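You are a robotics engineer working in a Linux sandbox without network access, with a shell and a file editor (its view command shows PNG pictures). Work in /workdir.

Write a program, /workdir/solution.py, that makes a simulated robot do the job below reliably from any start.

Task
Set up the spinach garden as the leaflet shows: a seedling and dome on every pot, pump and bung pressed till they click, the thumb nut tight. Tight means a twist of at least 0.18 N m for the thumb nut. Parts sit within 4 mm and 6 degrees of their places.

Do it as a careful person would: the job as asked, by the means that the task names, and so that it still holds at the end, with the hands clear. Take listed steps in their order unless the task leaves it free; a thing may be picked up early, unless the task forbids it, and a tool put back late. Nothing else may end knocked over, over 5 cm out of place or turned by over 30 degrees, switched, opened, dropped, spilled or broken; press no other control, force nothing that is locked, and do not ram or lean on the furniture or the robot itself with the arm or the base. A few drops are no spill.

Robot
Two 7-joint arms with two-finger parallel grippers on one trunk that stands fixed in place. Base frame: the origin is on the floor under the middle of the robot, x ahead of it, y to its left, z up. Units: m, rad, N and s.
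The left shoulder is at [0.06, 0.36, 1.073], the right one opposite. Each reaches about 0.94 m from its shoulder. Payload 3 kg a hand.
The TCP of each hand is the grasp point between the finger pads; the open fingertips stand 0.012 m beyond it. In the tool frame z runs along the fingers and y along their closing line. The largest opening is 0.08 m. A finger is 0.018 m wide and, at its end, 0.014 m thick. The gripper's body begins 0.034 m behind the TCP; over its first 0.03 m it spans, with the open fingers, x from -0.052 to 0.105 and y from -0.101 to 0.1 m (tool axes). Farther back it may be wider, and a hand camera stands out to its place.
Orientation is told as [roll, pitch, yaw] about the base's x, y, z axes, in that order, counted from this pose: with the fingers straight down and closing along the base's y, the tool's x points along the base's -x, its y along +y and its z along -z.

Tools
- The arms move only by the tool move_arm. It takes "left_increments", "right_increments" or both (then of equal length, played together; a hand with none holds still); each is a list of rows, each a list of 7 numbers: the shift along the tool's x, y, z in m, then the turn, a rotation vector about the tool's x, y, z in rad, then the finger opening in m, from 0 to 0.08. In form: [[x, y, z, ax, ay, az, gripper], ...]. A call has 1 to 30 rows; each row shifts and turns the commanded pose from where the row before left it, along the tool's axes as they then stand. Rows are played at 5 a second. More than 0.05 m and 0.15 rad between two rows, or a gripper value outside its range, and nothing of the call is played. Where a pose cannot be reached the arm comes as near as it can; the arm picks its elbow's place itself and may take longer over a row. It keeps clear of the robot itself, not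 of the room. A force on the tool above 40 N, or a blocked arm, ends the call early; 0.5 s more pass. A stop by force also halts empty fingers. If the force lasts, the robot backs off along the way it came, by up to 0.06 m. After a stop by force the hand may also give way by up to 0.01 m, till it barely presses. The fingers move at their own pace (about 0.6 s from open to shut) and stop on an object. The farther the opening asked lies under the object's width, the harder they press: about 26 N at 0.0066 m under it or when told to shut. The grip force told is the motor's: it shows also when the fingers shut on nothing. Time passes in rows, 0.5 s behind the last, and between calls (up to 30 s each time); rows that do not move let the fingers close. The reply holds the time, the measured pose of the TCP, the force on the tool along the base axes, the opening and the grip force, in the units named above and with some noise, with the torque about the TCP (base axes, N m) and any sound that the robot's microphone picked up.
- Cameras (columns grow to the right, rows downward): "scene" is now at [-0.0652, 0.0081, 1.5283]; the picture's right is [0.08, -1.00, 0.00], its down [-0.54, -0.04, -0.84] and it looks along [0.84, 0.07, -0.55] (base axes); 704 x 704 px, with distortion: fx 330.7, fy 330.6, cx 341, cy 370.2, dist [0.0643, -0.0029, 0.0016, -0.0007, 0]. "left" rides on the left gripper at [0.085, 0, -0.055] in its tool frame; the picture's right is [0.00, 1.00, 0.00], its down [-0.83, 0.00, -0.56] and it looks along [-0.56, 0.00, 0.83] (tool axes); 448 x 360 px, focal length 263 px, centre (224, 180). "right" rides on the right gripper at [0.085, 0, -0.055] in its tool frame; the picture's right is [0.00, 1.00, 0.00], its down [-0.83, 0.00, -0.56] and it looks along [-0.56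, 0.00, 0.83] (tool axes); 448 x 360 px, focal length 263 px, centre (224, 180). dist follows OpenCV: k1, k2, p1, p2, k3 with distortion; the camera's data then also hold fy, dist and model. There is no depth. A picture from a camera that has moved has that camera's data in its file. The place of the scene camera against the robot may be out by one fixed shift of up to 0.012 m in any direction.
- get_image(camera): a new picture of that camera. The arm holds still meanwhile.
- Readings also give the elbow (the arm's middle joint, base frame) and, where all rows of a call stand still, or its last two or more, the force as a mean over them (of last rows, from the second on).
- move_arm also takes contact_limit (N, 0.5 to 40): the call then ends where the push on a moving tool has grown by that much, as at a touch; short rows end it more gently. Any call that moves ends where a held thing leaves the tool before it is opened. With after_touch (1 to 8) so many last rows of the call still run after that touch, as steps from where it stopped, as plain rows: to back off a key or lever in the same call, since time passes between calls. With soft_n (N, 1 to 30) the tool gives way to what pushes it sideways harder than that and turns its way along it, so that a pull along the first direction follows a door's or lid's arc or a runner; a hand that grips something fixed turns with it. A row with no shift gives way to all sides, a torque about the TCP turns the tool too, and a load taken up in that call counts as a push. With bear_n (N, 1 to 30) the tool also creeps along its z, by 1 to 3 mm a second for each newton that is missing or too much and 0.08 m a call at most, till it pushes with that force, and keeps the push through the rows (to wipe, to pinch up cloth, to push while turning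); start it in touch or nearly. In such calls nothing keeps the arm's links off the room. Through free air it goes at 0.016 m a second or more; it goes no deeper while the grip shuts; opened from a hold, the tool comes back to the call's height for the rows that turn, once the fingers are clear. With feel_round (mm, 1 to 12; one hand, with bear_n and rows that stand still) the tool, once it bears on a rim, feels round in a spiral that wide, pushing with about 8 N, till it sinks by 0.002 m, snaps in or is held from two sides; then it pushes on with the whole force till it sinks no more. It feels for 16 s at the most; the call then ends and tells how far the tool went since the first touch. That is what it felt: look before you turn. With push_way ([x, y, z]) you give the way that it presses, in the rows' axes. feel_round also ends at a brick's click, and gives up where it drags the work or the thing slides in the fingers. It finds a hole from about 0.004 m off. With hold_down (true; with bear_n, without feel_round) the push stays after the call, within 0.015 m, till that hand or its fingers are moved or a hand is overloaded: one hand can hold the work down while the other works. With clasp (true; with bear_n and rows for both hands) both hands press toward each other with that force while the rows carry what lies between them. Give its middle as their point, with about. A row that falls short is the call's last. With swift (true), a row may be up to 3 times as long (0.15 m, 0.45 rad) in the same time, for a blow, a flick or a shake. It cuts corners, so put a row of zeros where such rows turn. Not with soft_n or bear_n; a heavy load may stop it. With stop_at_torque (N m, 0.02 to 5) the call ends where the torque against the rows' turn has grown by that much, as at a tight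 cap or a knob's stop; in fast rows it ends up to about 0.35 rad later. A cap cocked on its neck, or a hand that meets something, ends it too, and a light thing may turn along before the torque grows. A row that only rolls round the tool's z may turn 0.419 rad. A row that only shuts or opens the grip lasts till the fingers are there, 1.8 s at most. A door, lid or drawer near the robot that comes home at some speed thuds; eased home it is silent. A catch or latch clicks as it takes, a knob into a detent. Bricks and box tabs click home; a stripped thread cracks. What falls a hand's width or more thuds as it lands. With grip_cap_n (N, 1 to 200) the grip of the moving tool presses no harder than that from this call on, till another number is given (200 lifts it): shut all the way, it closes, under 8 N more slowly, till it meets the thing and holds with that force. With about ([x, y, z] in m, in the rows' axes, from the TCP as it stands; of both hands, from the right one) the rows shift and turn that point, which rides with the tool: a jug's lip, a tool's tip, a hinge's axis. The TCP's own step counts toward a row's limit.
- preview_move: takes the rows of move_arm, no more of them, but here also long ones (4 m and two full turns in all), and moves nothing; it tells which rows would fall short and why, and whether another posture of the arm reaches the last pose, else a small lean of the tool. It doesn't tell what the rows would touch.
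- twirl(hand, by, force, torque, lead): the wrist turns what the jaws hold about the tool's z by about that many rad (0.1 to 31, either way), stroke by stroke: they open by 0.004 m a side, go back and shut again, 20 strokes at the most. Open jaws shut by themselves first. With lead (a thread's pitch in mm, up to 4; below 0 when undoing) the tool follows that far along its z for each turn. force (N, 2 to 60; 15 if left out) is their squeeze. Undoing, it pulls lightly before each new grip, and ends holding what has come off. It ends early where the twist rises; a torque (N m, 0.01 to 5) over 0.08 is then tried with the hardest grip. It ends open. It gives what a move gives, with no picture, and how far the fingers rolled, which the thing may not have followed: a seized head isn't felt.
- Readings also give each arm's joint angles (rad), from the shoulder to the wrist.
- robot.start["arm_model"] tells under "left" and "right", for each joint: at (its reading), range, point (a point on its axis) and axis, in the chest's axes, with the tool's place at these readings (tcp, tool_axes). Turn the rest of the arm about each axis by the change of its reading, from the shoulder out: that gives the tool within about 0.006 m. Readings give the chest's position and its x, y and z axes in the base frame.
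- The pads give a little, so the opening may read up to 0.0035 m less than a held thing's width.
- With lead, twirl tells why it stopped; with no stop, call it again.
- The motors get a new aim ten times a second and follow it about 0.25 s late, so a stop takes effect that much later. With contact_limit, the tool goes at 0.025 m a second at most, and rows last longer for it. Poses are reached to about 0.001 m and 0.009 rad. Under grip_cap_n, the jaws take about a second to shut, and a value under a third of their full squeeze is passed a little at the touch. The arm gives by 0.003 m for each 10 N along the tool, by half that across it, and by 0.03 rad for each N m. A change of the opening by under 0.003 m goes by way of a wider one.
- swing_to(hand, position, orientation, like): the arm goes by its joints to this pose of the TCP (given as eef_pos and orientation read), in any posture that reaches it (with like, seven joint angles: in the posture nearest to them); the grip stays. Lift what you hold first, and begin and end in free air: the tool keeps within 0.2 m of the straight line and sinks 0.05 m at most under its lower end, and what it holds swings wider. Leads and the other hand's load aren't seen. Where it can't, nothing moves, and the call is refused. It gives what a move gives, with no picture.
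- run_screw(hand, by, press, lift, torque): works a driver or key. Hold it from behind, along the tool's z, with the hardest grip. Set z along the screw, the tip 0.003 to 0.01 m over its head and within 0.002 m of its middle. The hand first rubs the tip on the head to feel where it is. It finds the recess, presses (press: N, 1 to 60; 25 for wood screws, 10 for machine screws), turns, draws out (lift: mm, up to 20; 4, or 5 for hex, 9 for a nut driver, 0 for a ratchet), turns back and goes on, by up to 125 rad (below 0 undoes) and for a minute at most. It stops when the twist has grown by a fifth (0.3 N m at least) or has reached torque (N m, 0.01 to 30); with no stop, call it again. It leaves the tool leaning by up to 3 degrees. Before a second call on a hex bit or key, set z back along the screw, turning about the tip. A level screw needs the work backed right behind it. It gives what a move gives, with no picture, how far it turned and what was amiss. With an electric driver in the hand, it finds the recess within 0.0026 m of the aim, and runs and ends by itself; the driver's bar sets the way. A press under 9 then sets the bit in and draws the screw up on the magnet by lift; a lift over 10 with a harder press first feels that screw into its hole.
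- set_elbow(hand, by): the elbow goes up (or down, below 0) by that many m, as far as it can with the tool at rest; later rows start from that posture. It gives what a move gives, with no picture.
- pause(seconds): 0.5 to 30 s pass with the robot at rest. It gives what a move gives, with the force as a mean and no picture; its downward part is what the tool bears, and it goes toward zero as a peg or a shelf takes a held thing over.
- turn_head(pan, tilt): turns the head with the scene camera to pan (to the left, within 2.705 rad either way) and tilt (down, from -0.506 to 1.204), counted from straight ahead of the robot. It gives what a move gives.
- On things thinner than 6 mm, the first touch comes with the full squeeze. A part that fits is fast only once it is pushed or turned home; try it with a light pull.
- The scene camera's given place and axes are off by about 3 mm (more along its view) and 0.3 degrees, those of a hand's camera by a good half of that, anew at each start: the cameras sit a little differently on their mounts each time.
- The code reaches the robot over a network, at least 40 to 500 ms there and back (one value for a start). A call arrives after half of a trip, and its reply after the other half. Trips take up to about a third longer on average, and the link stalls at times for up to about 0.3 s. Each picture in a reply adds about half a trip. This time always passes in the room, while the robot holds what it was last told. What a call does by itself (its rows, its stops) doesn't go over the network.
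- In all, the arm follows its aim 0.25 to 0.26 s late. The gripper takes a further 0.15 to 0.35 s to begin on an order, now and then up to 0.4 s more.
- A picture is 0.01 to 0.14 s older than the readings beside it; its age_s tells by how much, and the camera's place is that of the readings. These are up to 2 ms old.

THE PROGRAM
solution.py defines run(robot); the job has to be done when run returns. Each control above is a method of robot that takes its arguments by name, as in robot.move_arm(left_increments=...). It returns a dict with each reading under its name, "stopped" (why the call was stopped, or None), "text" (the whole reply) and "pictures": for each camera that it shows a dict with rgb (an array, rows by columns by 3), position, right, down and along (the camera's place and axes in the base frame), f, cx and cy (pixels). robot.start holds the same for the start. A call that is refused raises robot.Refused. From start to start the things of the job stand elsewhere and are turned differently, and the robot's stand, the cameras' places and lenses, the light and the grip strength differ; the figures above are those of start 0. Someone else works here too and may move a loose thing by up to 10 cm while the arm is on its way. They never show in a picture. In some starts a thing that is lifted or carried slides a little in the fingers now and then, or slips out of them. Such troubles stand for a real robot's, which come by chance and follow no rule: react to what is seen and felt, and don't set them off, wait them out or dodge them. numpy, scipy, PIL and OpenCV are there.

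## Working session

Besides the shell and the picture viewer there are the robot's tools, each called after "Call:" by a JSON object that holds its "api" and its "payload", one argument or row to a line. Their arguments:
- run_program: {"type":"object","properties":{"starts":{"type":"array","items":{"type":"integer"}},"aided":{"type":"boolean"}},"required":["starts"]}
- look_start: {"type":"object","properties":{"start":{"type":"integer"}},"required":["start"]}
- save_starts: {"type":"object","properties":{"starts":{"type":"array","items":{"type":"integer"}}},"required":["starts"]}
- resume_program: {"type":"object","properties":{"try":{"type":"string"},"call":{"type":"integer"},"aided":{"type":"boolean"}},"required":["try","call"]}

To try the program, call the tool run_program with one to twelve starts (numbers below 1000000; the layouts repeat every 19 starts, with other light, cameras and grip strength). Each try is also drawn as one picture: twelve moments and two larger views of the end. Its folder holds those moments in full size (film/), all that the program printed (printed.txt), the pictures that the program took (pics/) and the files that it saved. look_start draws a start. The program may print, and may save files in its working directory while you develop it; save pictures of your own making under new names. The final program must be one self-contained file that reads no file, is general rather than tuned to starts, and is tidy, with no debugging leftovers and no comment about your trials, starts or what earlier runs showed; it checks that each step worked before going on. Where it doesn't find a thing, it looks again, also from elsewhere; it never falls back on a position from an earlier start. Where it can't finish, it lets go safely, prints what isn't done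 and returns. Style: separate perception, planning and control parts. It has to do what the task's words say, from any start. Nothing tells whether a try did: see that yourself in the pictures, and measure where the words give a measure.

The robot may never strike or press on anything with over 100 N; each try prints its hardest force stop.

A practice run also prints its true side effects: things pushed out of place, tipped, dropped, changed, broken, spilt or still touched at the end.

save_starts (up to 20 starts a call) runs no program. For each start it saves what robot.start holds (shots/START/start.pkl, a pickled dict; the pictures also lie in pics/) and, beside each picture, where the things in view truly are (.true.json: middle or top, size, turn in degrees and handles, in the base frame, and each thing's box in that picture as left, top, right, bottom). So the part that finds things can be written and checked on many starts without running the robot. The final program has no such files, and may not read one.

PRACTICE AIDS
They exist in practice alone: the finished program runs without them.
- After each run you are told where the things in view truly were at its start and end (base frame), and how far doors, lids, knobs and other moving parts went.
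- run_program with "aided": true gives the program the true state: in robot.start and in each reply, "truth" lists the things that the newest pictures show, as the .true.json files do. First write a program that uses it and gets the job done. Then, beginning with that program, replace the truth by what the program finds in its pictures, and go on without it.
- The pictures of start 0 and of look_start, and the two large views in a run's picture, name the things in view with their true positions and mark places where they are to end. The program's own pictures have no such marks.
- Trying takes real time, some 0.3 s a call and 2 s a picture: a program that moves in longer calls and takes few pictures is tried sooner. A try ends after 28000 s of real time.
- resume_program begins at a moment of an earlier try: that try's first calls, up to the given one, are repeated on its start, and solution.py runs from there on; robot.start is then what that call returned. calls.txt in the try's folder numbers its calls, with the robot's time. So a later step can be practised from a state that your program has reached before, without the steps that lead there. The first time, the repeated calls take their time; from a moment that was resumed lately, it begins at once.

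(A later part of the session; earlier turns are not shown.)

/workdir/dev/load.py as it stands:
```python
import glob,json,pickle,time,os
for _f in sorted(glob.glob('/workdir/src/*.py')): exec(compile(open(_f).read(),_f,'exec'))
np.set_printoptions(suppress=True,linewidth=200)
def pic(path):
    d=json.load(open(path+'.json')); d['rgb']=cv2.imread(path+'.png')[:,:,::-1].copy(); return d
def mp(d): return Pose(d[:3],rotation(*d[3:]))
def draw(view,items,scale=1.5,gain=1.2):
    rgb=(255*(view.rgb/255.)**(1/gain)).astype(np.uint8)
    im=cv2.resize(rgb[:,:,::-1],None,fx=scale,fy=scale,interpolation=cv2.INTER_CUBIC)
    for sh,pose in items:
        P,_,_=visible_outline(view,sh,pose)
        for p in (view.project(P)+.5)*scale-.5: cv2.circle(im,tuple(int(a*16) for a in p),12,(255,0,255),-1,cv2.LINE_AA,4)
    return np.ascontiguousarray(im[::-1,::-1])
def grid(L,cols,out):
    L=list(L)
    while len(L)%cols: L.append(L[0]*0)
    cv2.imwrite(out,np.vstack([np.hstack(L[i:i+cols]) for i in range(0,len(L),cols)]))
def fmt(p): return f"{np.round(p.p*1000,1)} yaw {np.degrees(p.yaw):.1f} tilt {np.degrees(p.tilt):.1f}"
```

```bash
cd /workdir; cat src/a_geometry.py src/b_shapes.py; cat dev/hooks.py; cat build.py
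```

```text
"""Sets up the spinach garden in the order of its leaflet.

The file has five parts: geometry, the shapes of the kit, perception (fitting
those shapes to the hand cameras' pictures), planning (grips, reach and ways)
and control (arm motions, and the job that strings them together).
Units are m, rad and N; sizes of shapes are written in mm.
"""
import contextlib
import copy
import functools
import itertools
import re

import cv2
import numpy as np
from scipy import ndimage
from scipy.spatial.transform import Rotation

MM = 0.001
QUARTER = np.pi / 2


class Trouble(Exception):
    """A step did not work out."""


# =============================================================================
# Geometry
# =============================================================================

def rotation(x=0.0, y=0.0, z=0.0):
    """Matrix of a rotation vector."""
    return Rotation.from_rotvec([x, y, z]).as_matrix()


def rotation_vector(matrix):
    return Rotation.from_matrix(matrix).as_rotvec()


def unit(vectors):
    return vectors / np.linalg.norm(vectors, axis=-1, keepdims=True)


def wrap(angle, period=2 * np.pi):
    return (angle + period / 2) % period - period / 2


class Pose:
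    """A place p and axes R; `@` chains poses or maps points."""

    def __init__(self, p=(0, 0, 0), R=None):
        self.p = np.array(p, float)
        self.R = np.eye(3) if R is None else R

    def __matmul__(self, other):
        if isinstance(other, Pose):
            return Pose(self.R @ other.p + self.p, self.R @ other.R)
        return np.asarray(other, float) @ self.R.T + self.p

    def inverse(self):
        return Pose(-self.R.T @ self.p, self.R.T)

    def moved(self, x=0.0, y=0.0, z=0.0):
        return Pose(self.p + [x, y, z], self.R)

    def at_height(self, z):
        return Pose([self.p[0], self.p[1], z], self.R)

    def nudged(self, step, frame):
        """Shifted by step[:3] and turned by step[3:] in the frame's axes, about its origin."""
        turn = rotation(*(frame.R @ step[3:]))
        return Pose(frame.p + turn @ (self.p - frame.p) + frame.R @ step[:3], turn @ self.R)

    @property
    def yaw(self):
        return float(np.arctan2(self.R[1, 0] - self.R[0, 1], self.R[0, 0] + self.R[1, 1]))

    @property
    def tilt(self):
        return float(np.arccos(np.clip(self.R[2, 2], -1, 1)))


def upright(x=0.0, y=0.0, z=0.0, yaw=0.0):
    return Pose([x, y, z], rotation(z=yaw))


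def turn_between(a, b):
    return float(np.linalg.norm(rotation_vector(a.R.T @ b.R)))


def apart(a, b):
    """Level distance between two poses."""
    return float(np.hypot(*(a.p - b.p)[:2]))


FINGERS_DOWN = np.diag([-1.0, 1.0, -1.0])


def tool_pose(p, yaw=0.0, lean=0.0):
    """Tool at p with the fingers down, then leaning ahead and turned about the vertical."""
    return Pose(p, rotation(z=yaw) @ rotation(y=-lean) @ FINGERS_DOWN)


def tool_angles(tool):
    """Heading, pitch and roll of a tool; the heading is counted so that the wrists never pass its jump."""
    yaw, pitch, roll = Rotation.from_matrix(tool.R @ FINGERS_DOWN).as_euler("ZYX")
    return np.array([wrap(yaw - 0.9) + 0.9, pitch, roll])


def heading(tool):
    return float(tool_angles(tool)[0])


def turning(start, goal, share):
    """The tool's axes a share of the way through a turn."""
    angles = (1 - share) * tool_angles(start) + share * tool_angles(goal)
    return Rotation.from_euler("ZYX", angles).as_matrix() @ FINGERS_DOWN
# =============================================================================
# Shapes of the kit
# Each has its origin in the middle of its underside, x to its back, z up.
# =============================================================================

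def line_samples(a, b, spacing=2 * MM, most=30):
    """Points along a straight edge, and its direction at each."""
    a, b = np.asarray(a, float), np.asarray(b, float)
    length = np.linalg.norm(b - a)
    count = int(np.clip(length / spacing, 3, most))
    share = (np.arange(count) + 0.8) / (count + 0.6)
    return a + share[:, None] * (b - a), np.tile((b - a) / length, (count, 1))


class Block:
    """A box, or a box-shaped hole. `edges` names the crisp ones: top, bottom, sides."""

    def __init__(self, x, y, depth, width, low, high, edges="", hole=False):
        self.middle = np.array([x, y, (low + high) / 2]) * MM
        self.half = np.array([depth, width, high - low]) * MM / 2
        self.heights = np.array([low, high]) * MM
        self.edges, self.hole = edges, hole

    def contains(self, points, margin):
        return (np.abs(points - self.middle) < self.half - margin).all(-1)

    def samples(self, edges, eye):
        corners = [(1, 1), (1, -1), (-1, -1), (-1, 1), (1, 1)]
        ends = []
        for a, b in zip(corners, corners[1:]):
            ends += [((*a, 1), (*b, 1))] * ("t" in edges)
            ends += [((*a, -1), (*b, -1))] * ("b" in edges)
            ends += [((*a, -1), (*a, 1))] * ("s" in edges)
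        return [line_samples(self.middle + self.half * a, self.middle + self.half * b) for a, b in ends]


class Round:
    """An upright cylinder or cone, or such a hole."""

    def __init__(self, x, y, r_low, r_high, low, high, edges="", hole=False):
        self.axis = np.array([x, y]) * MM
        self.radii = np.array([r_low, r_high]) * MM
        self.heights = np.array([low, high]) * MM
        self.edges, self.hole = edges, hole

    def radius(self, z):
        (r0, r1), (z0, z1) = self.radii, self.heights
        return r0 + (z - z0) * (r1 - r0) / (z1 - z0)

    def contains(self, points, margin):
        z = points[..., 2]
        off = np.hypot(points[..., 0] - self.axis[0], points[..., 1] - self.axis[1])
        return (z > self.heights[0] + margin) & (z < self.heights[1] - margin) & (off < self.radius(z) - margin)

    def samples(self, edges, eye):
        found = []
        for name, r, z in zip("bt", self.radii, self.heights):
            if name in edges:
                a = np.linspace(0, 2 * np.pi, int(np.clip(np.pi * r / MM, 16, 48)), endpoint=False)
                points = np.c_[self.axis + r * np.c_[np.cos(a), np.sin(a)], np.full(len(a), z)]
                found.append((points, np.c_[-np.sin(a), np.cos(a), 0 * a]))
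        if "s" in edges:
            dx, dy = eye[:2] - self.axis
            spread = np.arccos(np.clip(self.radius(eye[2]) / max(np.hypot(dx, dy), MM), -1, 1))
            for a in np.arctan2(dy, dx) + np.array([spread, -spread]):
                out = np.array([np.cos(a), np.sin(a)])
                found.append(line_samples(*[(*(self.axis + r * out), z) for r, z in zip(self.radii, self.heights)]))
        return found


class Shape:
    """Solids and holes, laid on each other in order; the edges of `inner` pieces show through its walls."""

    SIGHT_STEPS = np.r_[np.arange(0.8, 12, 0.8), np.arange(12, 130, 2.5)] * MM

    def __init__(self, name, pieces, colour=None, spots=(), is_round=False, inner=()):
        self.name, self.pieces, self.is_round, self.inner = name, pieces, is_round, inner
        self.colour, self.spots = colour, np.array(spots, float).reshape(-1, 3) * MM
        self.hull = np.vstack([points for piece in pieces if not piece.hole
                               for points, _ in piece.samples("tbs", np.array([1.0, 0, 0]))])
        self.middle = (self.hull.min(0) + self.hull.max(0)) / 2
        self.radius = float(np.linalg.norm(self.hull - self.middle, axis=1).max())

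    def fills(self, points, margin):
        solid = np.zeros(points.shape[:-1], bool)
        for piece in self.pieces:
            if piece.hole:
                solid &= ~piece.contains(points, -abs(margin))
            else:
                solid |= piece.contains(points, margin)
        return solid

    @functools.cache
    def skin(self, spacing):
        """Points all over the surface."""
        axes = [np.linspace(low, high, int((high - low) / spacing) + 2) for low, high in zip(self.hull.min(0), self.hull.max(0))]
        axes[2] = np.union1d(axes[2], [piece.heights for piece in self.pieces])
        grid = np.stack(np.meshgrid(*axes, indexing="ij"), -1)
        solid = self.fills(grid, -1e-6)
        return grid[solid & ~ndimage.binary_erosion(solid)]

    def hides(self, points, eye):
        """Which points this shape covers from the eye (all in the shape's frame)."""
        sight = unit(eye - points)
        return self.fills(points[:, None] + sight[:, None] * self.SIGHT_STEPS[:, None], 0.2 * MM).any(1)

    def outline(self, eye):
        """Edge points seen from the eye, and the edges' directions there."""
        found = [edge for piece in self.pieces for edge in piece.samples(piece.edges, eye)]
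        points, directions = (np.vstack(column) for column in zip(*found))
        seen = ~self.hides(points, eye)
        found = [(points[seen], directions[seen])] + [edge for piece in self.inner for edge in piece.samples(piece.edges, eye)]
        return [np.vstack(column) for column in zip(*found)]


def ring(radius, z, count=8):
    return [(radius * np.cos(a), radius * np.sin(a), z) for a in np.linspace(0, 2 * np.pi, count, endpoint=False)]


POT_HOLES = [(20, y) for y in (84, 28, -28, -84)]
STICK_HOLE, BUNG_HOLE, DECK_HANDLE = (-38, 75), (-38, -75), (-38, 0)
CRADLE, SOCKET, LAMP_HOLE = (-36, 0), (87, 0), (68, 0)
RIM_HEIGHT, LEDGE_HEIGHT, DECK_TOP = 76, 66, 74

TANK_PIECES = [
    Block(0, 0, 144, 242, 0, RIM_HEIGHT, "ts"), Block(0, 0, 136.2, 234.2, LEDGE_HEIGHT, RIM_HEIGHT, "t", hole=True),
    Block(0, 0, 127, 225, 8, LEDGE_HEIGHT, hole=True),
    Block(*SOCKET, 30.2, 30.2, 0, RIM_HEIGHT, "t"), Block(*SOCKET, 18.7, 18.7, 20, RIM_HEIGHT, "t", hole=True)]
TANK = Shape("tank", TANK_PIECES + [
    Block(*CRADLE, 37.4, 47.3, 8, 16, "t"), Block(*CRADLE, 31.7, 41.7, 8, 16, hole=True)],
    "pale", [(x, y, RIM_HEIGHT) for x in (-70, 70) for y in (-90, -30, 30, 90)])


def deck_pieces(z, edges):
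    holes = [(*hole, 17) for hole in POT_HOLES] + [(*STICK_HOLE, 5.5), (*BUNG_HOLE, 12.6)]
    return ([Block(0, 0, 134, 232.2, z, z + 8, edges)]
            + [Round(x, y, r, r, z, z + 8, "t", hole=True) for x, y, r in holes]
            + [Block(*DECK_HANDLE, 11.4, 43, z + 8, z + 27.7)])


DECK_SPOTS = [(x, y) for x in (-58, -12, 55) for y in (-104, -52, 0, 52, 104)]
DECK = Shape("deck", deck_pieces(0, "t"), "green", [(*spot, 8) for spot in DECK_SPOTS])
GARDEN = Shape("tank with its deck", TANK_PIECES + deck_pieces(LEDGE_HEIGHT, ""), "green",
               [(*spot, DECK_TOP) for spot in DECK_SPOTS])
LAMP = Shape("lamp", [
    Block(0, 0, 65.2, 200.3, 2, 16, "t"), Block(58.2, 0, 51.2, 32.1, 0, 18, "ts"),
    Block(*LAMP_HOLE, 12.6, 12.6, 0, 18, "t", hole=True)],
    "pale", [(x, y, 16) for x in (-15, 15) for y in (-70, -25, 25, 70)])
PUMP = Shape("pump", [Block(0, 0, 29.2, 39.2, 0, 29.8, "tbs"), Round(0, 0, 4.9, 4.9, 29.8, 43.5, "ts")],
             "black", [(x, y, 29.6) for x in (-10, 10) for y in (-14, 14)])
BUNG = Shape("bung", [Round(0, 0, 10.3, 12, 0, 1.5, "b"), Round(0, 0, 12, 12, 1.5, 7.8, "tbs"),
                      Round(0, 0, 16.7, 16.7, 7.8, 19.1, "tbs")],
             "blue", ring(9, 19), is_round=True)
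STICK = Shape("level stick", [Round(0, 0, 4.7, 4.7, 0, 50.5, "bs"), Round(0, 0, 9.2, 9.2, 50.5, 63, "tbs")],
              "red", ring(4, 60), is_round=True)
POT = Shape("pot", [Round(0, 0, 14.4, 15.9, 0, 32.2, "bs"), Round(0, 0, 23.4, 23.4, 32.2, 35.1, "tb"),
                    Round(0, 0, 17.2, 17.2, 35.1, 45, "ts"), Round(0, 0, 13.3, 13.3, 3, 45, "t", hole=True)],
            "black", ring(15, 45), is_round=True)
SEEDLING = Shape("seedling", [Round(0, 0, 8.7, 10.9, 0.7, 5, "b"), Round(0, 0, 10.9, 12, 5, 51, "ts")],
                 "brown", ring(0, 42, 1) + ring(5, 40, 4), is_round=True)
LEAVES = Shape("leaves", [Round(0, 0, 15, 15, 56, 66)])
DOME = Shape("dome", [Round(0, 0, 22.2, 21.8, 0, 44, "bs"), Round(0, 0, 21.8, 16.1, 44, 50, "ts")],
             "pale", ring(9, 50), is_round=True, inner=[Round(0, 0, 19.1, 19.1, 0, 44, "b")])
POST = Shape("post", [Block(0, 0, 17.5, 17.5, 0, 175.4, "tbs"), Block(0, 0, 11.7, 11.7, 175.4, 191.7, "ts"),
                      Round(0, 0, 3, 3, 191.7, 204.5, "s")])
NUT = Shape("thumb nut", [Round(0, 0, 7, 7, 0, 3.5), Round(0, 0, 14.4, 14.4, 3.5, 16, "tbs"),
                          Round(0, 0, 2.8, 2.8, 0, 16, "t", hole=True)], "black", ring(8, 16), is_round=True)
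STANDS_ON_ITS_HEAD = (POT, DOME, BUNG, NUT)

# The kit's tray: where it holds its parts, from the middle of the row of pots.
TRAY_COLUMNS = (102, 34, -34, -102)
TRAY_PLACES = {
    POT: [(0, y) for y in TRAY_COLUMNS], SEEDLING: [(67, y) for y in TRAY_COLUMNS],
    DOME: [(135.2, y) for y in TRAY_COLUMNS], PUMP: [(203.2, -102)], NUT: [(203.2, -34)],
    BUNG: [(203.2, 34)], STICK: [(203.2, 102)], POST: [(270.4, 0)]}
TRAY = Shape("tray", [piece for y in TRAY_COLUMNS for piece in (
    Round(0, y, 23.4, 23.4, 32.2, 35.1, "t"), Round(0, y, 17.2, 17.2, 35.1, 45),
    Round(67, y, 15.4, 15.4, 0, 16, "ts"), Round(67, y, 11.2, 12, 16, 51, "s"),
    Round(135.2, y, 22.1, 22.1, 0, 44, "bs"))] + [
    Block(203.2, -102, 29.2, 39.2, 0, 29.6, "t"), Round(203.2, -34, 14.4, 14.4, 3.5, 16, "t"),
    Round(203.2, 34, 16.7, 16.7, 7.8, 19.1, "t"), Round(203.2, 102, 9.2, 9.2, 50.5, 63, "tbs"),
    Block(270.4, 0, 26.7, 26.7, 0, 34.3, "ts")], "black", [(0, y, 40) for y in TRAY_COLUMNS])

BARE_TRAY = Shape("bare tray", [
    Block(135.5, 0, 339, 274, -8, 0), *[Round(67, y, 15.4, 15.4, 0, 16) for y in TRAY_COLUMNS],
    Round(203.2, 102, 10, 10, 0, 25), Block(270.4, 0, 26.7, 26.7, 0, 34.3)])
TANK_BULK = Shape("room that the tank takes", [Block(0, 0, 144, 242, -10, 250), Block(*SOCKET, 30.2, 30.2, -10, 250)])
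MAT = Shape("mat", [Block(84, 0, 339, 280, -16, -8), *[Block(0, y, 110, 8, -8, 0) for y in (-42, 42)]])

# The room: the height of the table, the x of its front edge, and the y that the hand must keep to the wall.
TABLE, TABLE_FRONT, WALL = 0.74, 0.535, -0.565
# Heights over the table at which the kit is laid out.
TRAY_LEVEL, DECK_LEVEL, LAMP_LEVEL = 8 * MM, 16 * MM, 8 * MM


@functools.cache
def hand_shape(opening, spare=0):
    """The gripper with its camera in the tool frame; all but the fingers wider by `spare` mm each side."""
    half = opening / MM / 2
    fingers = [Block(0, side * (half + out), depth, width, low, high) for side in (-1, 1)
               for out, depth, width, low, high in ((7, 18, 14, -7, 12), (14, 20, 20, -20, -7), (22, 20, 22, -34, -20))]
    body = [Block(x, 0, depth + 2 * spare, width + 2 * spare, low, high) for x, depth, width, low, high in (
        (0, 44, 204, -150, -34), (-41, 24, 38, -84, -44), (88, 36, 32, -82, -44), (50, 60, 16, -95, -62))]
    return Shape("hand", fingers + body + [Round(0, 0, 46, 46, -150, -100), Round(0, 0, 55, 55, -250, -150)])


def hand_points(opening, spare=0):
    return hand_shape(round(opening, 3), spare).skin(4 * MM)


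# A joint of the wrist, about its middle.
KNUCKLE = 0.06 * np.vstack([ring(np.sin(a), -np.cos(a), 24) for a in np.linspace(0.15, 2.4, 10)])

# ============================ DEV HOOKS (never in the final file) ============================
import json as _json, time as _time, pickle as _pickle, traceback as _tb
np.set_printoptions(suppress=True, linewidth=200)
_S = dict(calls=0, views=0, robot=None)
def _fmt(p): return f"{np.round(p.p*1000,1)} y{np.degrees(p.yaw):.1f} t{np.degrees(p.tilt):.1f}"
class _Robot:
    def __init__(s, r): s._r = r; s.start = r.start; s.Refused = r.Refused
    def __getattr__(s, n):
        f = getattr(s._r, n)
        def g(**k):
            r = f(**k); _S['calls'] += 1
            if 'left the tool' in str(r.get('stopped')): _S['slip'] = 1
            if n == 'get_image':
                if r.get('truth'): _truth(r, 1)
                _S['pic'] = r['pictures'][k['camera']]; _S['cam'] = k['camera']; return r
            h = k.get('hand') or ('left' if 'left_increments' in k else 'right')
            o = {a: (np.round(b, 2).tolist() if a == 'push_way' else b) for a, b in k.items() if 'incr' not in a and a != 'hand'}
            nrows = len(k.get(h + '_increments', []))
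            extra = [l for l in r['text'].split('\n') if not l.startswith(('time:', 'left_', 'right_', 'chest', 'head', 'left joints', 'right joints')) and l.strip()]
            print(f"  #{_S['calls']} t{r['time']} {h[0]} {n if n!='move_arm' else nrows} {o or ''} p{np.round(np.array(r[h+'_eef_pos'])*1000,1).tolist()} o{r[h+'_orientation']} F{r.get(h+'_mean force', r[h+'_wrist_force'])} M{r[h+'_moment']} w{r[h+'_gripper_width']*1000:.1f}/{r[h+'_gripper_force']} ey{r[h+'_elbow'][1]:.2f} q{np.round(r[h+'_joint angles'][4:],1).tolist()}", extra or '')
            return r
        return g
_look = Arm.look
def _look2(self):
    v = _look(self); v.tag = f"v{_S['calls']:03d}{self.side[0]}"; v.items = {}
    d = {k: (x.tolist() if hasattr(x, 'tolist') else x) for k, x in _S['pic'].items() if k != 'rgb'}
    d.update(opening=self.width, mount=[self.mount.p.tolist(), self.mount.R.tolist()], reading=[self.pose.p.tolist(), self.pose.R.tolist()], fits=[])
    v.meta = d
    cv2.imwrite(v.tag + '.png', v.rgb[:, :, ::-1]); _json.dump(d, open(v.tag + '.json', 'w'))
    print(f"  #{_S['calls']} look {v.tag} tool-reading {np.round((v.tool.p-self.pose.p)*1000,2)} {np.round(rotation_vector(v.tool.R@self.pose.R.T)*1000,1)}")
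    return v
Arm.look = _look2
def _log(kind, view, shape, guess, s):
    print(f"    {kind} {shape.name}: {_fmt(s.pose)} d{np.round((s.pose.p-guess.p)*1000,1)} m{s.match:.2f} v{s.in_view:.2f}")
    if hasattr(view, 'meta'):
        view.meta['fits'].append([shape.name, s.pose.p.tolist(), s.pose.R.tolist(), s.match, kind, guess.p.tolist(), guess.R.tolist()])
        _json.dump(view.meta, open(view.tag + '.json', 'w'))
_fit, _search = fit, search
def fit(view, shape, pose, *a, **k):
    s = _fit(view, shape, pose, *a, **k)
    if not _S.get('in') and not k.get('also') and not _S.get('quiet'): _log('fit', view, shape, pose, s)
    return s
def search(view, shape, guess, radius, *a, **k):
    was = _S.get('in'); _S['in'] = True; t = _time.process_time()
    try: S = _search(view, shape, guess, radius, *a, **k)
    finally: _S['in'] = was
    if was or _S.get('quiet'): pass
    elif S: _log(f'search r{radius*1000:.0f} {_time.process_time()-t:.1f}s', view, shape, guess, S[0])
    else: print('    search', shape.name, radius, 'nothing')
    return S
def _truth(r, odd=0):
    t = r.get('truth') or []
    for x in t.get('things', []) if isinstance(t, dict) else t:
        if not odd or x['tilt'] > 3: print('   TRUE', x['name'], x['centre'], x['yaw'], x['tilt'])
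def _enc(o):
    if isinstance(o, Pose): return {'P': [o.p.tolist(), o.R.tolist()]}
    if isinstance(o, Step): return {'S': o.name}
    if isinstance(o, Layout): return {'L': _enc(vars(o))}
    if isinstance(o, (list, tuple)): return [_enc(x) for x in o]
    if isinstance(o, dict): return {'D': [[_enc(k), _enc(v)] for k, v in o.items()]}
    if isinstance(o, (np.floating, np.bool_)): return o.item()
    return o
def _dec(o, steps):
    if isinstance(o, list): return [_dec(x, steps) for x in o]
    if isinstance(o, dict):
        if 'P' in o: return Pose(o['P'][0], np.array(o['P'][1]))
        if 'S' in o: return next(s for s in steps if s.name == o['S'])
        if 'L' in o:
            l = Layout.__new__(Layout); vars(l).update(_dec(o['L'], steps)); return l
        return {_dec(k, steps): _dec(v, steps) for k, v in o['D']}
    return o
def _save(job, name):
    st = {k: _enc(v) for k, v in vars(job).items() if k not in ('robot', 'arms', 'steps', 'imprint', 'overviews', 'failed', 'mistaken', 'grasp', 'lost') and not callable(v)}
    st['arms'] = {h: [_enc(a.mount), a.opening, a.held_width] for h, a in job.arms.items()}; st['calls'] = _S['calls']
    _json.dump(st, open(f"state_{name.replace(' ', '')}.json", 'w')); print(f"== {name} (after call {_S['calls']})")
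def _restore(job, st):
    for k, v in st.items():
        if k == 'arms':
            for h, (m, o, w) in v.items(): a = job.arms[h]; a.mount = _dec(m, job.steps); a.opening = o; a.held_width = w
        elif k == 'calls': _S['calls'] = v
        else: setattr(job, k, _dec(v, job.steps))

_ff = fit_fallen
def fit_fallen(views, shape, pose, covers):
    _S['in'] = True
    try: s = _ff(views, shape, pose, covers)
    finally: _S['in'] = False
    if s.merit > .5: _log(f'fallen{len(views)}', views[0], shape, pose, s)
    return s

_sg = slid_grip
def slid_grip(*a):
    _S['quiet'] = True
    try: return _sg(*a)
    finally: _S['quiet'] = False
_fn = Job.follow_neighbours
def _fn2(job, view, step):
    before = dict(job.layout.loose); _S['quiet'] = True
    try: _fn(job, view, step)
    finally: _S['quiet'] = False
    print('    neighbours', [(s.name, np.round((p.p - before[s].p) * 1000)[:2].tolist()) for s, p in job.layout.loose.items() if p is not before[s]], 'lost', [s.name for s in job.lost])
Job.follow_neighbours = _fn2
def _announce(name):
    f = getattr(Job, name)
    def g(job, *a, **k):
        print(f"-- {name} #{_S['calls']}", *([_fmt(a[0])] if name == 'move_tank' else [np.round(tool_angles(a[1].tool), 2), 'z', round(a[1].point[2] * 1000), 'w', round(a[1].width * 1000, 1), 'part', _fmt(job.layout.loose[a[0]]), awkwardness(a[0].handling.side, a[1].tool, a[1].opening, a[2])] if name == 'hover' else []))
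        return f(job, *a, **k)
    setattr(Job, name, g)
for _n in ('hunt', 'move_tank', 'set_down', 'hover'): _announce(_n)
"""build.py [dev [runner=run0] [state=runs/..json] [stop=name] [drop=name:share]]"""
import glob,sys,json,re
src=''.join(open(f).read().rstrip('\n')+'\n\n\n' for f in sorted(glob.glob('/workdir/src/*.py'))).rstrip('\n')+'\n'
if 'dev' in sys.argv:
    a=dict(x.split('=') for x in sys.argv[2:])
    st=json.load(open(a['state'])) if 'state' in a else None
    src+=open('/workdir/dev/hooks.py').read()+f"STATE={st!r}\nSTOP={a.get('stop')!r}\nDROP={a.get('drop')!r}\n"+open(f"/workdir/dev/{a.get('runner','run0')}.py").read()
    if st: print('resume at call',st['calls'])
else:
    src=re.sub(r'^.*# DEV\n','',src,flags=re.M)
compile(src,'solution.py','exec'); open('/workdir/solution.py','w').write(src); print(len(src.split('\n')),'lines')
```

```bash
cd /workdir; cat dev/run0.py; cat dev/story.sh; cat dev/show.py; ls runs | tail -30; bash dev/story.sh 041_start1 170 | head -90
```

```text
_print, _notes = print, []
def print(*a, **k):
    t = ' '.join(map(str, a))
    if t.startswith(('TROUBLE', 'ALL DONE', 'Stopped', 'CRASH', 'tight', 'STOPPED')): _notes.append(t.replace('TROUBLE ', '')[-300:] + f" #{_S['calls']}")
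    _print(*a, **k)
class _Stop(Exception): pass
_complete, _review, _travel, _work = Job.complete, Job.review, Job.travel, Job.work
def _c(job, step):
    _save(job, step.name if step.name not in _S else step.name + 'again'); _S[step.name] = 1
    if step.name == STOP: raise _Stop()
    return _complete(job, step)
def _r(job):
    print(f"== review (after call {_S['calls']})"); return _review(job)
_drops = dict(d.split(':') for d in DROP.split(',')) if DROP else {}
def _t(job, arm, goal, opening=None):
    if arm.held_width and job.step.name in _drops:
        spec = _drops.pop(job.step.name); rng = np.random.default_rng(int(abs(arm.pose.p[1]) * 1e5))
        share = rng.uniform(.15, 1) if spec[0] == 'r' else float(spec.rstrip('t'))
        way = plan_way(arm.side, arm.aim, goal, job.grasp.opening, job.grip @ job.step.shape.skin(4*MM), job.surroundings(arm), TABLE + TRAY_LEVEL + job.step.handling.top + TIP + 3*MM)
        way = way[:1 + int(share % 1 * len(way))]; at, rows = arm.aim, []
        if share > 1: way = [w.moved(z=.03 * int(share)) for w in way]
        if spec[-1] == 't':
            for _ in range(50):
                g = tool_pose(way[-1].p, rng.uniform(-1.8, 2.6), -0.9)
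                g = g.at_height(job.surroundings(arm).clear_height(g, np.vstack([arm_points(arm.side, g, job.grasp.opening, 8), job.grip @ job.step.shape.hull])) + .012)
                if can_reach(arm.side, g) and g.p[2] < way[-1].p[2] + .04: break
            _travel(job, arm, g); arm.set_fingers(job.grasp.opening + .01)
        else:
            for g in way: at, rows = g, rows + rows_between(at, g, arm.opening, .04)
            for r in rows[-3:]: r[6] = job.grasp.opening
            arm.held_width = None; arm.opening = job.grasp.opening; arm.play(rows + arm.still(2))
        _S['slip'] = 1
        raise Trouble(f'DROPPED at {share:.2f}')
    _travel(job, arm, goal, opening)
Job.complete, Job.review, Job.travel = _c, _r, _t
def _w(job):
    if STATE:
        _restore(job, STATE); job.survey = lambda: None
    try: _work(job)
    except _Stop: print('STOPPED as asked'); return
    except Exception:
        print('FAILED', _tb.format_exc()[-400:])
        for a in job.arms.values(): a.look()
        _truth(job.robot._r.get_image(camera='scene'), 1)
        raise
    print('ALL DONE')
Job.work = _w
_run = run
def run(robot):
    try: _run(_Robot(robot))
    except Exception: print('CRASH', _tb.format_exc()[-600:])
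    _print('='*2100); _print('; '.join(_notes)[-1200:])
#!/bin/bash
# story.sh RUN : outline of a try
for d in /workdir/runs/$1*; do echo "--- $(basename $d)"; grep -E '^(== |-- |TROUBLE|FAILED|ALL DONE|CRASH|STOPPED|   TRUE|    neighbours.*(\(|\[.[a-z]))|set_elbow|Error' $d/printed.txt | sed -e 's/  */ /g' -e 's/ (after call \([0-9]*\))/ #\1/' | uniq | awk '/^== /{if(n>1||b~/TROUBLE|hunt/) printf "%s", b; b=$0"\n"; n=0; next} {b=b $0"\n"; n++} END{printf "%s", b}' | cut -c1-${2:-150}; done
# show.py rundir cols scale tags...  -> tmp/a.png with the logged fits drawn
from load import *
import sys
run=sys.argv[1]; cols=int(sys.argv[2]); sc=float(sys.argv[3]); L=[]
SH={v.name:v for v in list(globals().values()) if isinstance(v,Shape)}
def loadv(f):
    d=pic(f); return d,View(d,d['opening'],Pose(d['mount'][0],np.array(d['mount'][1])))
if __name__=='__main__':
  fs=sorted(glob.glob(f'/workdir/runs/{run}*/v*.json'))
  for f in fs:
    n=int(os.path.basename(f)[1:-6]); ok=not sys.argv[4:]
    for a in sys.argv[4:]:
        lo,_,hi=a.partition('-'); ok|=int(lo)<=n<=int(hi or lo)
    if not ok: continue
    d,v=loadv(f[:-5]); last={}
    for x in d['fits']: last[x[0]]=x
    im=draw(v,[(SH[x[0]],Pose(x[1],np.array(x[2]))) for x in last.values() if x[0] in SH and not os.environ.get('RAW')],sc)
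    cv2.putText(im,os.path.basename(f)[:-5],(3,12),0,.45,(0,255,255),1); L.append(im)
  grid(L,cols,'/workdir/tmp/a.png')
032_start104
033_start106
033_start107
033_start108
033_start109
033_start110
033_start111
033_start112
033_start113
034_start0
035_start0
036_start111
036_start112
037_start1
037_start2
037_start3
037_start4
038_start1
038_start2
038_start3
038_start4
039_start1
039_start3
039_start4
039_start9
040_start1
041_start1
041_start3
041_start4
041_start7
--- 041_start1
== pump #11
-- hover #11 [ 0.11 -0. 0. ] z 44 w 9.8 part [ 825.2 -369.9 748. ] y6.5 t0.0 [False, 0, 0]
TROUBLE pump DROPPED at 0.98
-- hover #23 [ 0.12 -0. 0. ] z 44 w 9.8 part [ 824.9 -369.7 748. ] y6.9 t0.0 [False, 0, 0]
-- hunt #27
-- hover #33 [ 0.03 -0.25 0. ] z 22 w 45.4 part [605. -19. 769.2] y86.2 t94.3 [False, 0, 0]
-- hunt #35
-- hover #37 [ 0.14 0.3 -0. ] z 22 w 44.0 part [634.1 45.8 770.6] y-82.1 t90.0 [False, 0, 0]
TROUBLE pump the fingers did not close on it
-- hover #43 [0.14 0.3 0. ] z 22 w 44.3 part [634.4 45.8 768. ] y-101.4 t89.2 [False, 0, 0]
-- hunt #45
-- hover #47 [3.19 0. 0. ] z 22 w 44.0 part [664.2 76. 761.5] y92.6 t90.0 [False, 30, 70]
TROUBLE pump the fingers met something beside it
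-- hover #53 [1.6 0. 0. ] z 25 w 39.7 part [660.7 75.2 761.5] y91.8 t90.0 [False, 25, 58]
TROUBLE pump the fingers met something beside it
-- hover #58 [0.03 0. 0. ] z 22 w 44.0 part [661.8 76. 761.5] y91.9 t90.0 [False, 30, 70]
TROUBLE pump the fingers met something beside it
-- hover #63 [3.18 0.3 0. ] z 22 w 44.0 part [662.7 75.4 761.5] y92.0 t90.0 [False, 38, 94]
TROUBLE pump the fingers met something beside it
-- hover #69 [1.6 0.3 0. ] z 15 w 39.7 part [661.2 75.4 761.5] y91.7 t90.0 [False, 41, 117]
TROUBLE pump the fingers met something beside it
-- hover #74 [3.18 0.6 0. ] z 22 w 44.0 part [661.8 75.8 761.5] y91.9 t90.0 [False, 51, 155]
TROUBLE pump the fingers met something beside it
-- hover #80 [-1.54 0.3 0. ] z 25 w 39.7 part [661.7 75.4 761.5] y91.6 t90.0 [False, 53, 122]
TROUBLE pump the fingers met something beside it
-- hover #88 [ 1.61 -0.45 0. ] z 25 w 39.7 part [662.4 75.2 761.5] y92.4 t90.0 [False, 69, 148]
TROUBLE pump the fingers met something beside it
FAILED t or Trouble("no grip of it suits its place")
 TRUE water pump [0.661, 0.097, 0.763] -178.0 90
```

```bash
cd /workdir/dev; grep -n "" ../runs/041_start1/printed.txt | sed -n 22,110p | cut -c1-210; python3 show.py 041_start1 3 1.2 20-60
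```

```text
22:== pump (after call 11)
23:-- hover #11 [ 0.11 -0.    0.  ] z 44 w 9.8 part [ 825.2 -369.9  748. ] y6.5 t0.0 [False, 0, 0]
24:  #12 t42.6 r 22  p[825.3, -369.9, 823.6] o[0.0, 0.0, 0.112] F[-0.2, -0.19, -0.36] M[-0.01, 0.01, 0.02] w24.0/0.0 ey-0.35 q[0.1, 1.0, -0.2] 
25:  #13 look v013r tool-reading [ 0.   -0.04  0.04] [-0.2 -0.6 -0.3]
26:    fit pump: [ 824.9 -369.7  748. ] y6.9 t0.0 d[-0.3  0.2 -0. ] m0.88 v1.00
27:  #14 t44.0 r 1  p[825.3, -369.9, 812.7] o[0.0, -0.002, 0.12] F[0.9, 0.6, 1.1] M[-0.01, -0.02, -0.01] w24.0/0.1 ey-0.35 q[0.1, 1.0, -0.2] 
28:  #15 t46.1 r 6 {'contact_limit': 3.0} p[824.1, -370.0, 790.9] o[0.0, 0.0, 0.12] F[0.5, 0.0, -0.2] M[0.0, -0.01, 0.01] w24.0/0.1 ey-0.35 q[0.1, 1.0, -0.2] 
29:  #16 t47.5 r 1 {'grip_cap_n': 200} p[824.1, -369.9, 791.1] o[0.0, 0.0, 0.12] F[-0.11, 0.14, -0.2] M[0.0, -0.01, -0.03] w9.1/35.4 ey-0.35 q[0.1, 0.9, -0.2] 
30:  #17 look v017r tool-reading [-0.05  0.17 -0.11] [-0.6 -1.1  0.3]
31:    fit pump: [ 824.8 -369.7  748. ] y6.2 t0.6 d[-0.1 -0.1  0.1] m0.98 v0.51
32:  #18 t49.2 r 2  p[824.5, -368.5, 806.6] o[0.0, 0.0, 0.12] F[0.2, 0.9, -1.2] M[-0.01, -0.01, 0.04] w9.1/34.7 ey-0.35 q[0.1, 1.0, -0.2] 
33:  #19 t55.1 r 21  p[701.6, -62.8, 873.8] o[0.002, 0.506, -0.763] F[0.0, -0.7, -1.4] M[0.0, 0.01, 0.0] w9.1/34.8 ey-0.26 q[0.5, 1.3, 0.9] 
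34:  #20 t57.3 r 7  p[660.3, -48.9, 851.2] o[0.001, 0.899, -1.456] F[-0.8, 1.3, -1.7] M[0.01, -0.04, -0.02] w9.1/35.1 ey-0.30 q[1.1, 0.9, 0.9] 
35:  #21 t59.3 r 6  p[609.5, 8.6, 850.8] o[0.002, 0.899, -1.454] F[-0.23, 0.17, -0.68] M[-0.03, -0.02, 0.02] w9.1/35.6 ey-0.28 q[1.2, 0.8, 0.9] 
36:  #22 t60.8 r 1 {'grip_cap_n': 200} p[609.5, 8.6, 850.8] o[0.002, 0.899, -1.454] F[-0.05, -0.21, -0.24] M[0.02, 0.04, -0.04] w34.3/0.1 ey-0.28 q[1.2, 0.8, 0.9] 
37:TROUBLE pump DROPPED at 0.98
38:  #23 t62.1 r 2  p[609.4, 8.8, 899.9] o[0.002, 0.899, -1.456] F[-0.3, -0.7, 0.1] M[0.0, -0.01, 0.01] w34.3/0.0 ey-0.29 q[1.2, 0.8, 1.0] 
39:-- hover #23 [ 0.12 -0.    0.  ] z 44 w 9.8 part [ 824.9 -369.7  748. ] y6.9 t0.0 [False, 0, 0]
40:  #24 t65.3 r 7  p[628.3, -24.9, 900.6] o[0.0, 0.567, -0.867] F[-0.1, -0.6, 0.5] M[0.02, 0.03, 0.01] w24.0/0.0 ey-0.27 q[0.5, 1.1, 1.0] 
41:  #25 t67.9 r 9  p[657.2, -73.4, 901.5] o[0.003, 0.056, 0.021] F[0.9, -0.5, 0.5] M[0.0, -0.01, -0.03] w24.0/0.1 ey-0.26 q[0.0, 0.9, 0.4] 
42:  #26 t71.9 r 16  p[823.6, -369.2, 824.4] o[0.0, 0.003, 0.118] F[0.39, 0.1, -0.77] M[0.0, -0.02, 0.04] w24.0/0.0 ey-0.36 q[0.1, 1.0, -0.2] 
43:  #27 look v027r tool-reading [-0.24 -0.14  0.2 ] [-0.  -0.6  2.1]
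44:    fit pump: [ 826.1 -369.6  748. ] y6.9 t0.0 d[1.2 0.1 0. ] m0.00 v1.00
45:    search pump 0.007 nothing
46:-- hunt #27
47:  #28 t76.8 r 17  p[599.7, -181.6, 1003.0] o[-0.002, -0.002, 0.005] F[-0.52, 0.03, -0.01] M[-0.05, 0.0, 0.0] w79.8/0.0 ey-0.32 q[-0.0, 0.9, 0.3] 
48:  #29 look v029r tool-reading [-0.07  0.13 -0.4 ] [-0.9 -0.4  0.8]
49:    neighbours [] lost []
50:    search r180 1.7s pump: [ 603.  -309.2  793. ] y-60.9 t0.0 d[-114.2 -128.6   33. ] m0.50 v1.00
51:    search r180 6.0s pump: [605.3 -19.3 770.6] y90.7 t90.0 d[-111.8  161.3   10.6] m0.53 v0.59
52:    search r180 7.3s pump: [ 596.3 -231.9  812.6] y-1.8 t90.0 d[-120.9  -51.4   52.6] m0.54 v1.00
53:    fallen1 pump: [605.4 -19.2 770.6] y90.4 t90.0 d[ 0.1  0.  -0. ] m0.54 v0.59
54:    fallen1 pump: [ 596.1 -231.6  812.6] y-1.7 t90.0 d[-0.2  0.3 -0. ] m0.56 v1.00
55:    fallen1 pump: [ 599.1 -200.1  812.6] y173.5 t90.0 d[-0.1  0.  -0. ] m0.51 v1.00
56:  #30 t97.6 r 18  p[718.8, -298.5, 1002.0] o[0.0, 0.0, 1.571] F[0.06, 0.14, 0.03] M[0.03, -0.02, 0.01] w79.8/0.1 ey-0.35 q[-0.0, 1.0, -1.4] 
57:  #31 look v031r tool-reading [-0.27  0.15  0.02] [-0.9 -0.2 -0.4]
58:    neighbours [] lost []
59:    search r180 1.7s pump: [616.5   0.6 756. ] y0.9 t0.0 d[-100.6  181.2   -4. ] m0.56 v1.00
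60:    search r180 7.3s pump: [601.3   1.5 770.6] y0.2 t90.0 d[-115.8  182.    10.6] m0.61 v1.00
61:    search r180 6.4s pump: [633.    3.5 775.6] y161.5 t90.0 d[-84.1 184.1  15.6] m0.56 v1.00
62:    search r180 4.6s pump: [610.3  -7.4 762.4] y12.4 t25.8 d[-106.9  173.2    2.4] m0.54 v1.00
63:    search r180 7.1s pump: [649.7  -7.8 766.9] y120.3 t57.3 d[-67.5 172.7   6.9] m0.52 v1.00
64:    search r180 6.1s pump: [601.8  -4.6 781.7] y17.4 t114.6 d[-115.4  175.9   21.7] m0.61 v1.00
65:    fallen2 pump: [591.9  -2.7 774.2] y5.5 t92.8 d[-1.3 -0.7  3.6] m0.59 v1.00
66:    fallen2 pump: [632.6 -95.2 825.7] y7.8 t32.5 d[0.4 1.3 3.4] m0.50 v1.00
67:    fallen2 pump: [603.7  -4.7 781.7] y10.9 t114.6 d[-0.3 -0.5  0. ] m0.51 v1.00
68:  #32 t134.5 r 28  p[673.4, -70.8, 1002.1] o[-0.002, -0.002, -1.196] F[-0.33, 0.18, -0.23] M[0.01, 0.0, 0.0] w79.8/0.1 ey-0.25 q[0.1, 1.1, 1.6] 
69:  #33 look v033r tool-reading [-0.07 -0.05 -0.08] [-0.5 -0.2  0.8]
70:    neighbours [] lost []
71:    search r180 1.6s pump: [ 615.1 -238.2  793. ] y7.1 t0.0 d[-102.1  -57.6   33. ] m0.52 v1.00
72:    search r180 5.7s pump: [ 608.4 -206.3  807.6] y-84.9 t90.0 d[-108.7  -25.7   47.6] m0.51 v1.00
73:    search r180 5.5s pump: [ 616.1 -236.1  810. ] y-174.2 t90.0 d[-101.   -55.5   50. ] m0.56 v0.98
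74:    search r180 4.4s pump: [ 619.3 -277.7  791.3] y-92.6 t25.8 d[-97.9 -97.1  31.3] m0.59 v0.83
75:    search r180 6.0s pump: [ 617.8 -292.9  798.4] y-88.6 t57.3 d[ -99.4 -112.4   38.4] m0.64 v0.75
76:    search r180 5.6s pump: [ 611.4 -227.3  818.7] y-88.1 t114.6 d[-105.8  -46.8   58.7] m0.69 v1.00
77:    fallen3 pump: [592.2  -2.7 774.2] y6.4 t92.8 d[ 0.4 -0.  -0. ] m0.54 v1.00
78:    fallen3 pump: [603.8  -4.5 781.7] y11.3 t114.6 d[ 0.1  0.2 -0. ] m0.52 v1.00
79:    fallen3 pump: [600.6   2.3 770.6] y-0.9 t90.0 d[-0.3  1.1 -0. ] m0.50 v1.00
80:    fallen3 pump: [605.  -19.  769.2] y86.2 t94.3 d[-1.4  0.4 -1.4] m0.57 v0.96
81:-- hover #33 [ 0.03 -0.25  0.  ] z 22 w 45.4 part [605.  -19.  769.2] y86.2 t94.3 [False, 0, 0]
82:  #34 t169.7 r 18  p[602.7, 2.5, 852.3] o[0.0, -0.249, 0.03] F[-0.16, 0.19, -0.19] M[-0.01, 0.0, -0.02] w59.7/0.0 ey-0.22 q[-0.2, 0.4, 0.8] 
83:  #35 look v035r tool-reading [ 0.02 -0.31 -0.02] [ 0.4 -1.2  1. ]
84:    fit pump: [607.6 -18.6 769.2] y87.9 t94.3 d[2.6 0.4 0. ] m0.34 v0.24
85:    search r7 0.1s pump: [614.1 -17.9 769.2] y91.5 t94.3 d[9.  1.1 0. ] m0.47 v0.27
86:    fallen4 pump: [613.  -17.6 769.2] y89.9 t94.3 d[-1.1  0.3  0. ] m0.52 v1.00
87:-- hunt #35
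88:  #36 t173.5 r 11  p[489.9, -5.4, 1001.4] o[0.0, -0.002, 0.002] F[-0.38, -0.13, 0.0] M[0.02, -0.03, 0.0] w79.3/0.1 ey-0.29 q[-0.0, 0.9, 0.7] 
89:  #37 look v037r tool-reading [ 0.13  0.04 -0.  ] [ 0.1 -0.4  0.7]
90:    neighbours [] lost []
91:    search r180 1.5s pump: [631.4  30.4 756. ] y-81.6 t0.0 d[24.2 35.5 -4. ] m0.63 v0.82
92:    search r180 4.7s pump: [634.3  45.8 770.6] y-82.3 t90.0 d[27.  51.  10.6] m0.87 v0.87
93:    fallen1 pump: [631.4  30.4 756. ] y-81.6 t0.0 d[ 0.  0. -0.] m0.63 v0.82
94:    fallen1 pump: [631.4  30.4 756. ] y98.4 t0.0 d[ 0.  0. -0.] m0.63 v0.82
95:    fallen1 pump: [634.1  45.8 770.6] y-82.1 t90.0 d[-0.2  0.  -0. ] m0.85 v0.86
96:    fallen1 pump: [647.2  17.4 770.6] y97.3 t90.0 d[0.1 0.1 0. ] m0.74 v1.00
97:    fallen1 pump: [650.8  48.3 761.5] y-81.4 t90.0 d[ 0. -0.  0.] m0.68 v0.88
98:    fallen1 pump: [651.9  28.3 770.6] y-172.6 t90.0 d[-0.1 -0.7  0. ] m0.54 v0.94
99:-- hover #37 [ 0.14  0.3  -0.  ] z 22 w 44.0 part [634.1  45.8 770.6] y-82.1 t90.0 [False, 0, 0]
100:  #38 t184.4 r 12  p[638.0, 22.1, 852.1] o[0.003, 0.3, 0.136] F[0.32, 0.19, -0.62] M[0.0, 0.04, 0.0] w57.6/0.1 ey-0.21 q[0.1, 1.3, 0.4] 
101:  #39 look v039r tool-reading [-0.53  0.16 -0.15] [-0.8  0.2  1.2]
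102:    fit pump: [632.1  45.8 770.6] y-81.8 t90.0 d[-2. -0.  0.] m0.68 v1.00
103:    search r7 0.1s pump: [632.1  45.8 770.6] y-81.8 t90.0 d[-2. -0.  0.] m0.68 v1.00
104:    fallen2 pump: [634.4  45.8 768. ] y-101.4 t89.2 d[ 2.2  0.  -2.6] m0.95 v1.00
105:  #40 t186.1 r 1  p[638.1, 23.3, 840.7] o[0.003, 0.3, 0.136] F[0.4, 0.5, 0.4] M[0.0, -0.03, 0.0] w57.6/0.0 ey-0.21 q[0.1, 1.3, 0.4] 
106:  #41 t189.5 r 13 {'contact_limit': 3.0} p[637.0, 23.6, 790.3] o[0.003, 0.3, 0.136] F[1.4, 0.5, -0.2] M[-0.01, 0.01, -0.01] w57.6/0.0 ey-0.20 q[0.1, 1.2, 0.4] 
107:  #42 t191.7 r 1 {'grip_cap_n': 200} p[637.2, 23.5, 790.5] o[0.002, 0.3, 0.141] F[0.2, 0.15, 0.12] M[0.0, 0.01, 0.01] w28.9/34.3 ey-0.20 q[0.1, 1.2, 0.4] 
108:TROUBLE pump the fingers did not close on it
109:  #43 t193.1 r 3  p[635.5, 22.8, 900.4] o[0.002, 0.3, 0.141] F[0.6, 0.3, -1.3] M[0.02, 0.01, 0.0] w28.9/35.1 ey-0.21 q[0.1, 1.4, 0.4] 
110:-- hover #43 [0.14 0.3  0.  ] z 22 w 44.3 part [634.4  45.8 768. ] y-101.4 t89.2 [False, 0, 0]
```

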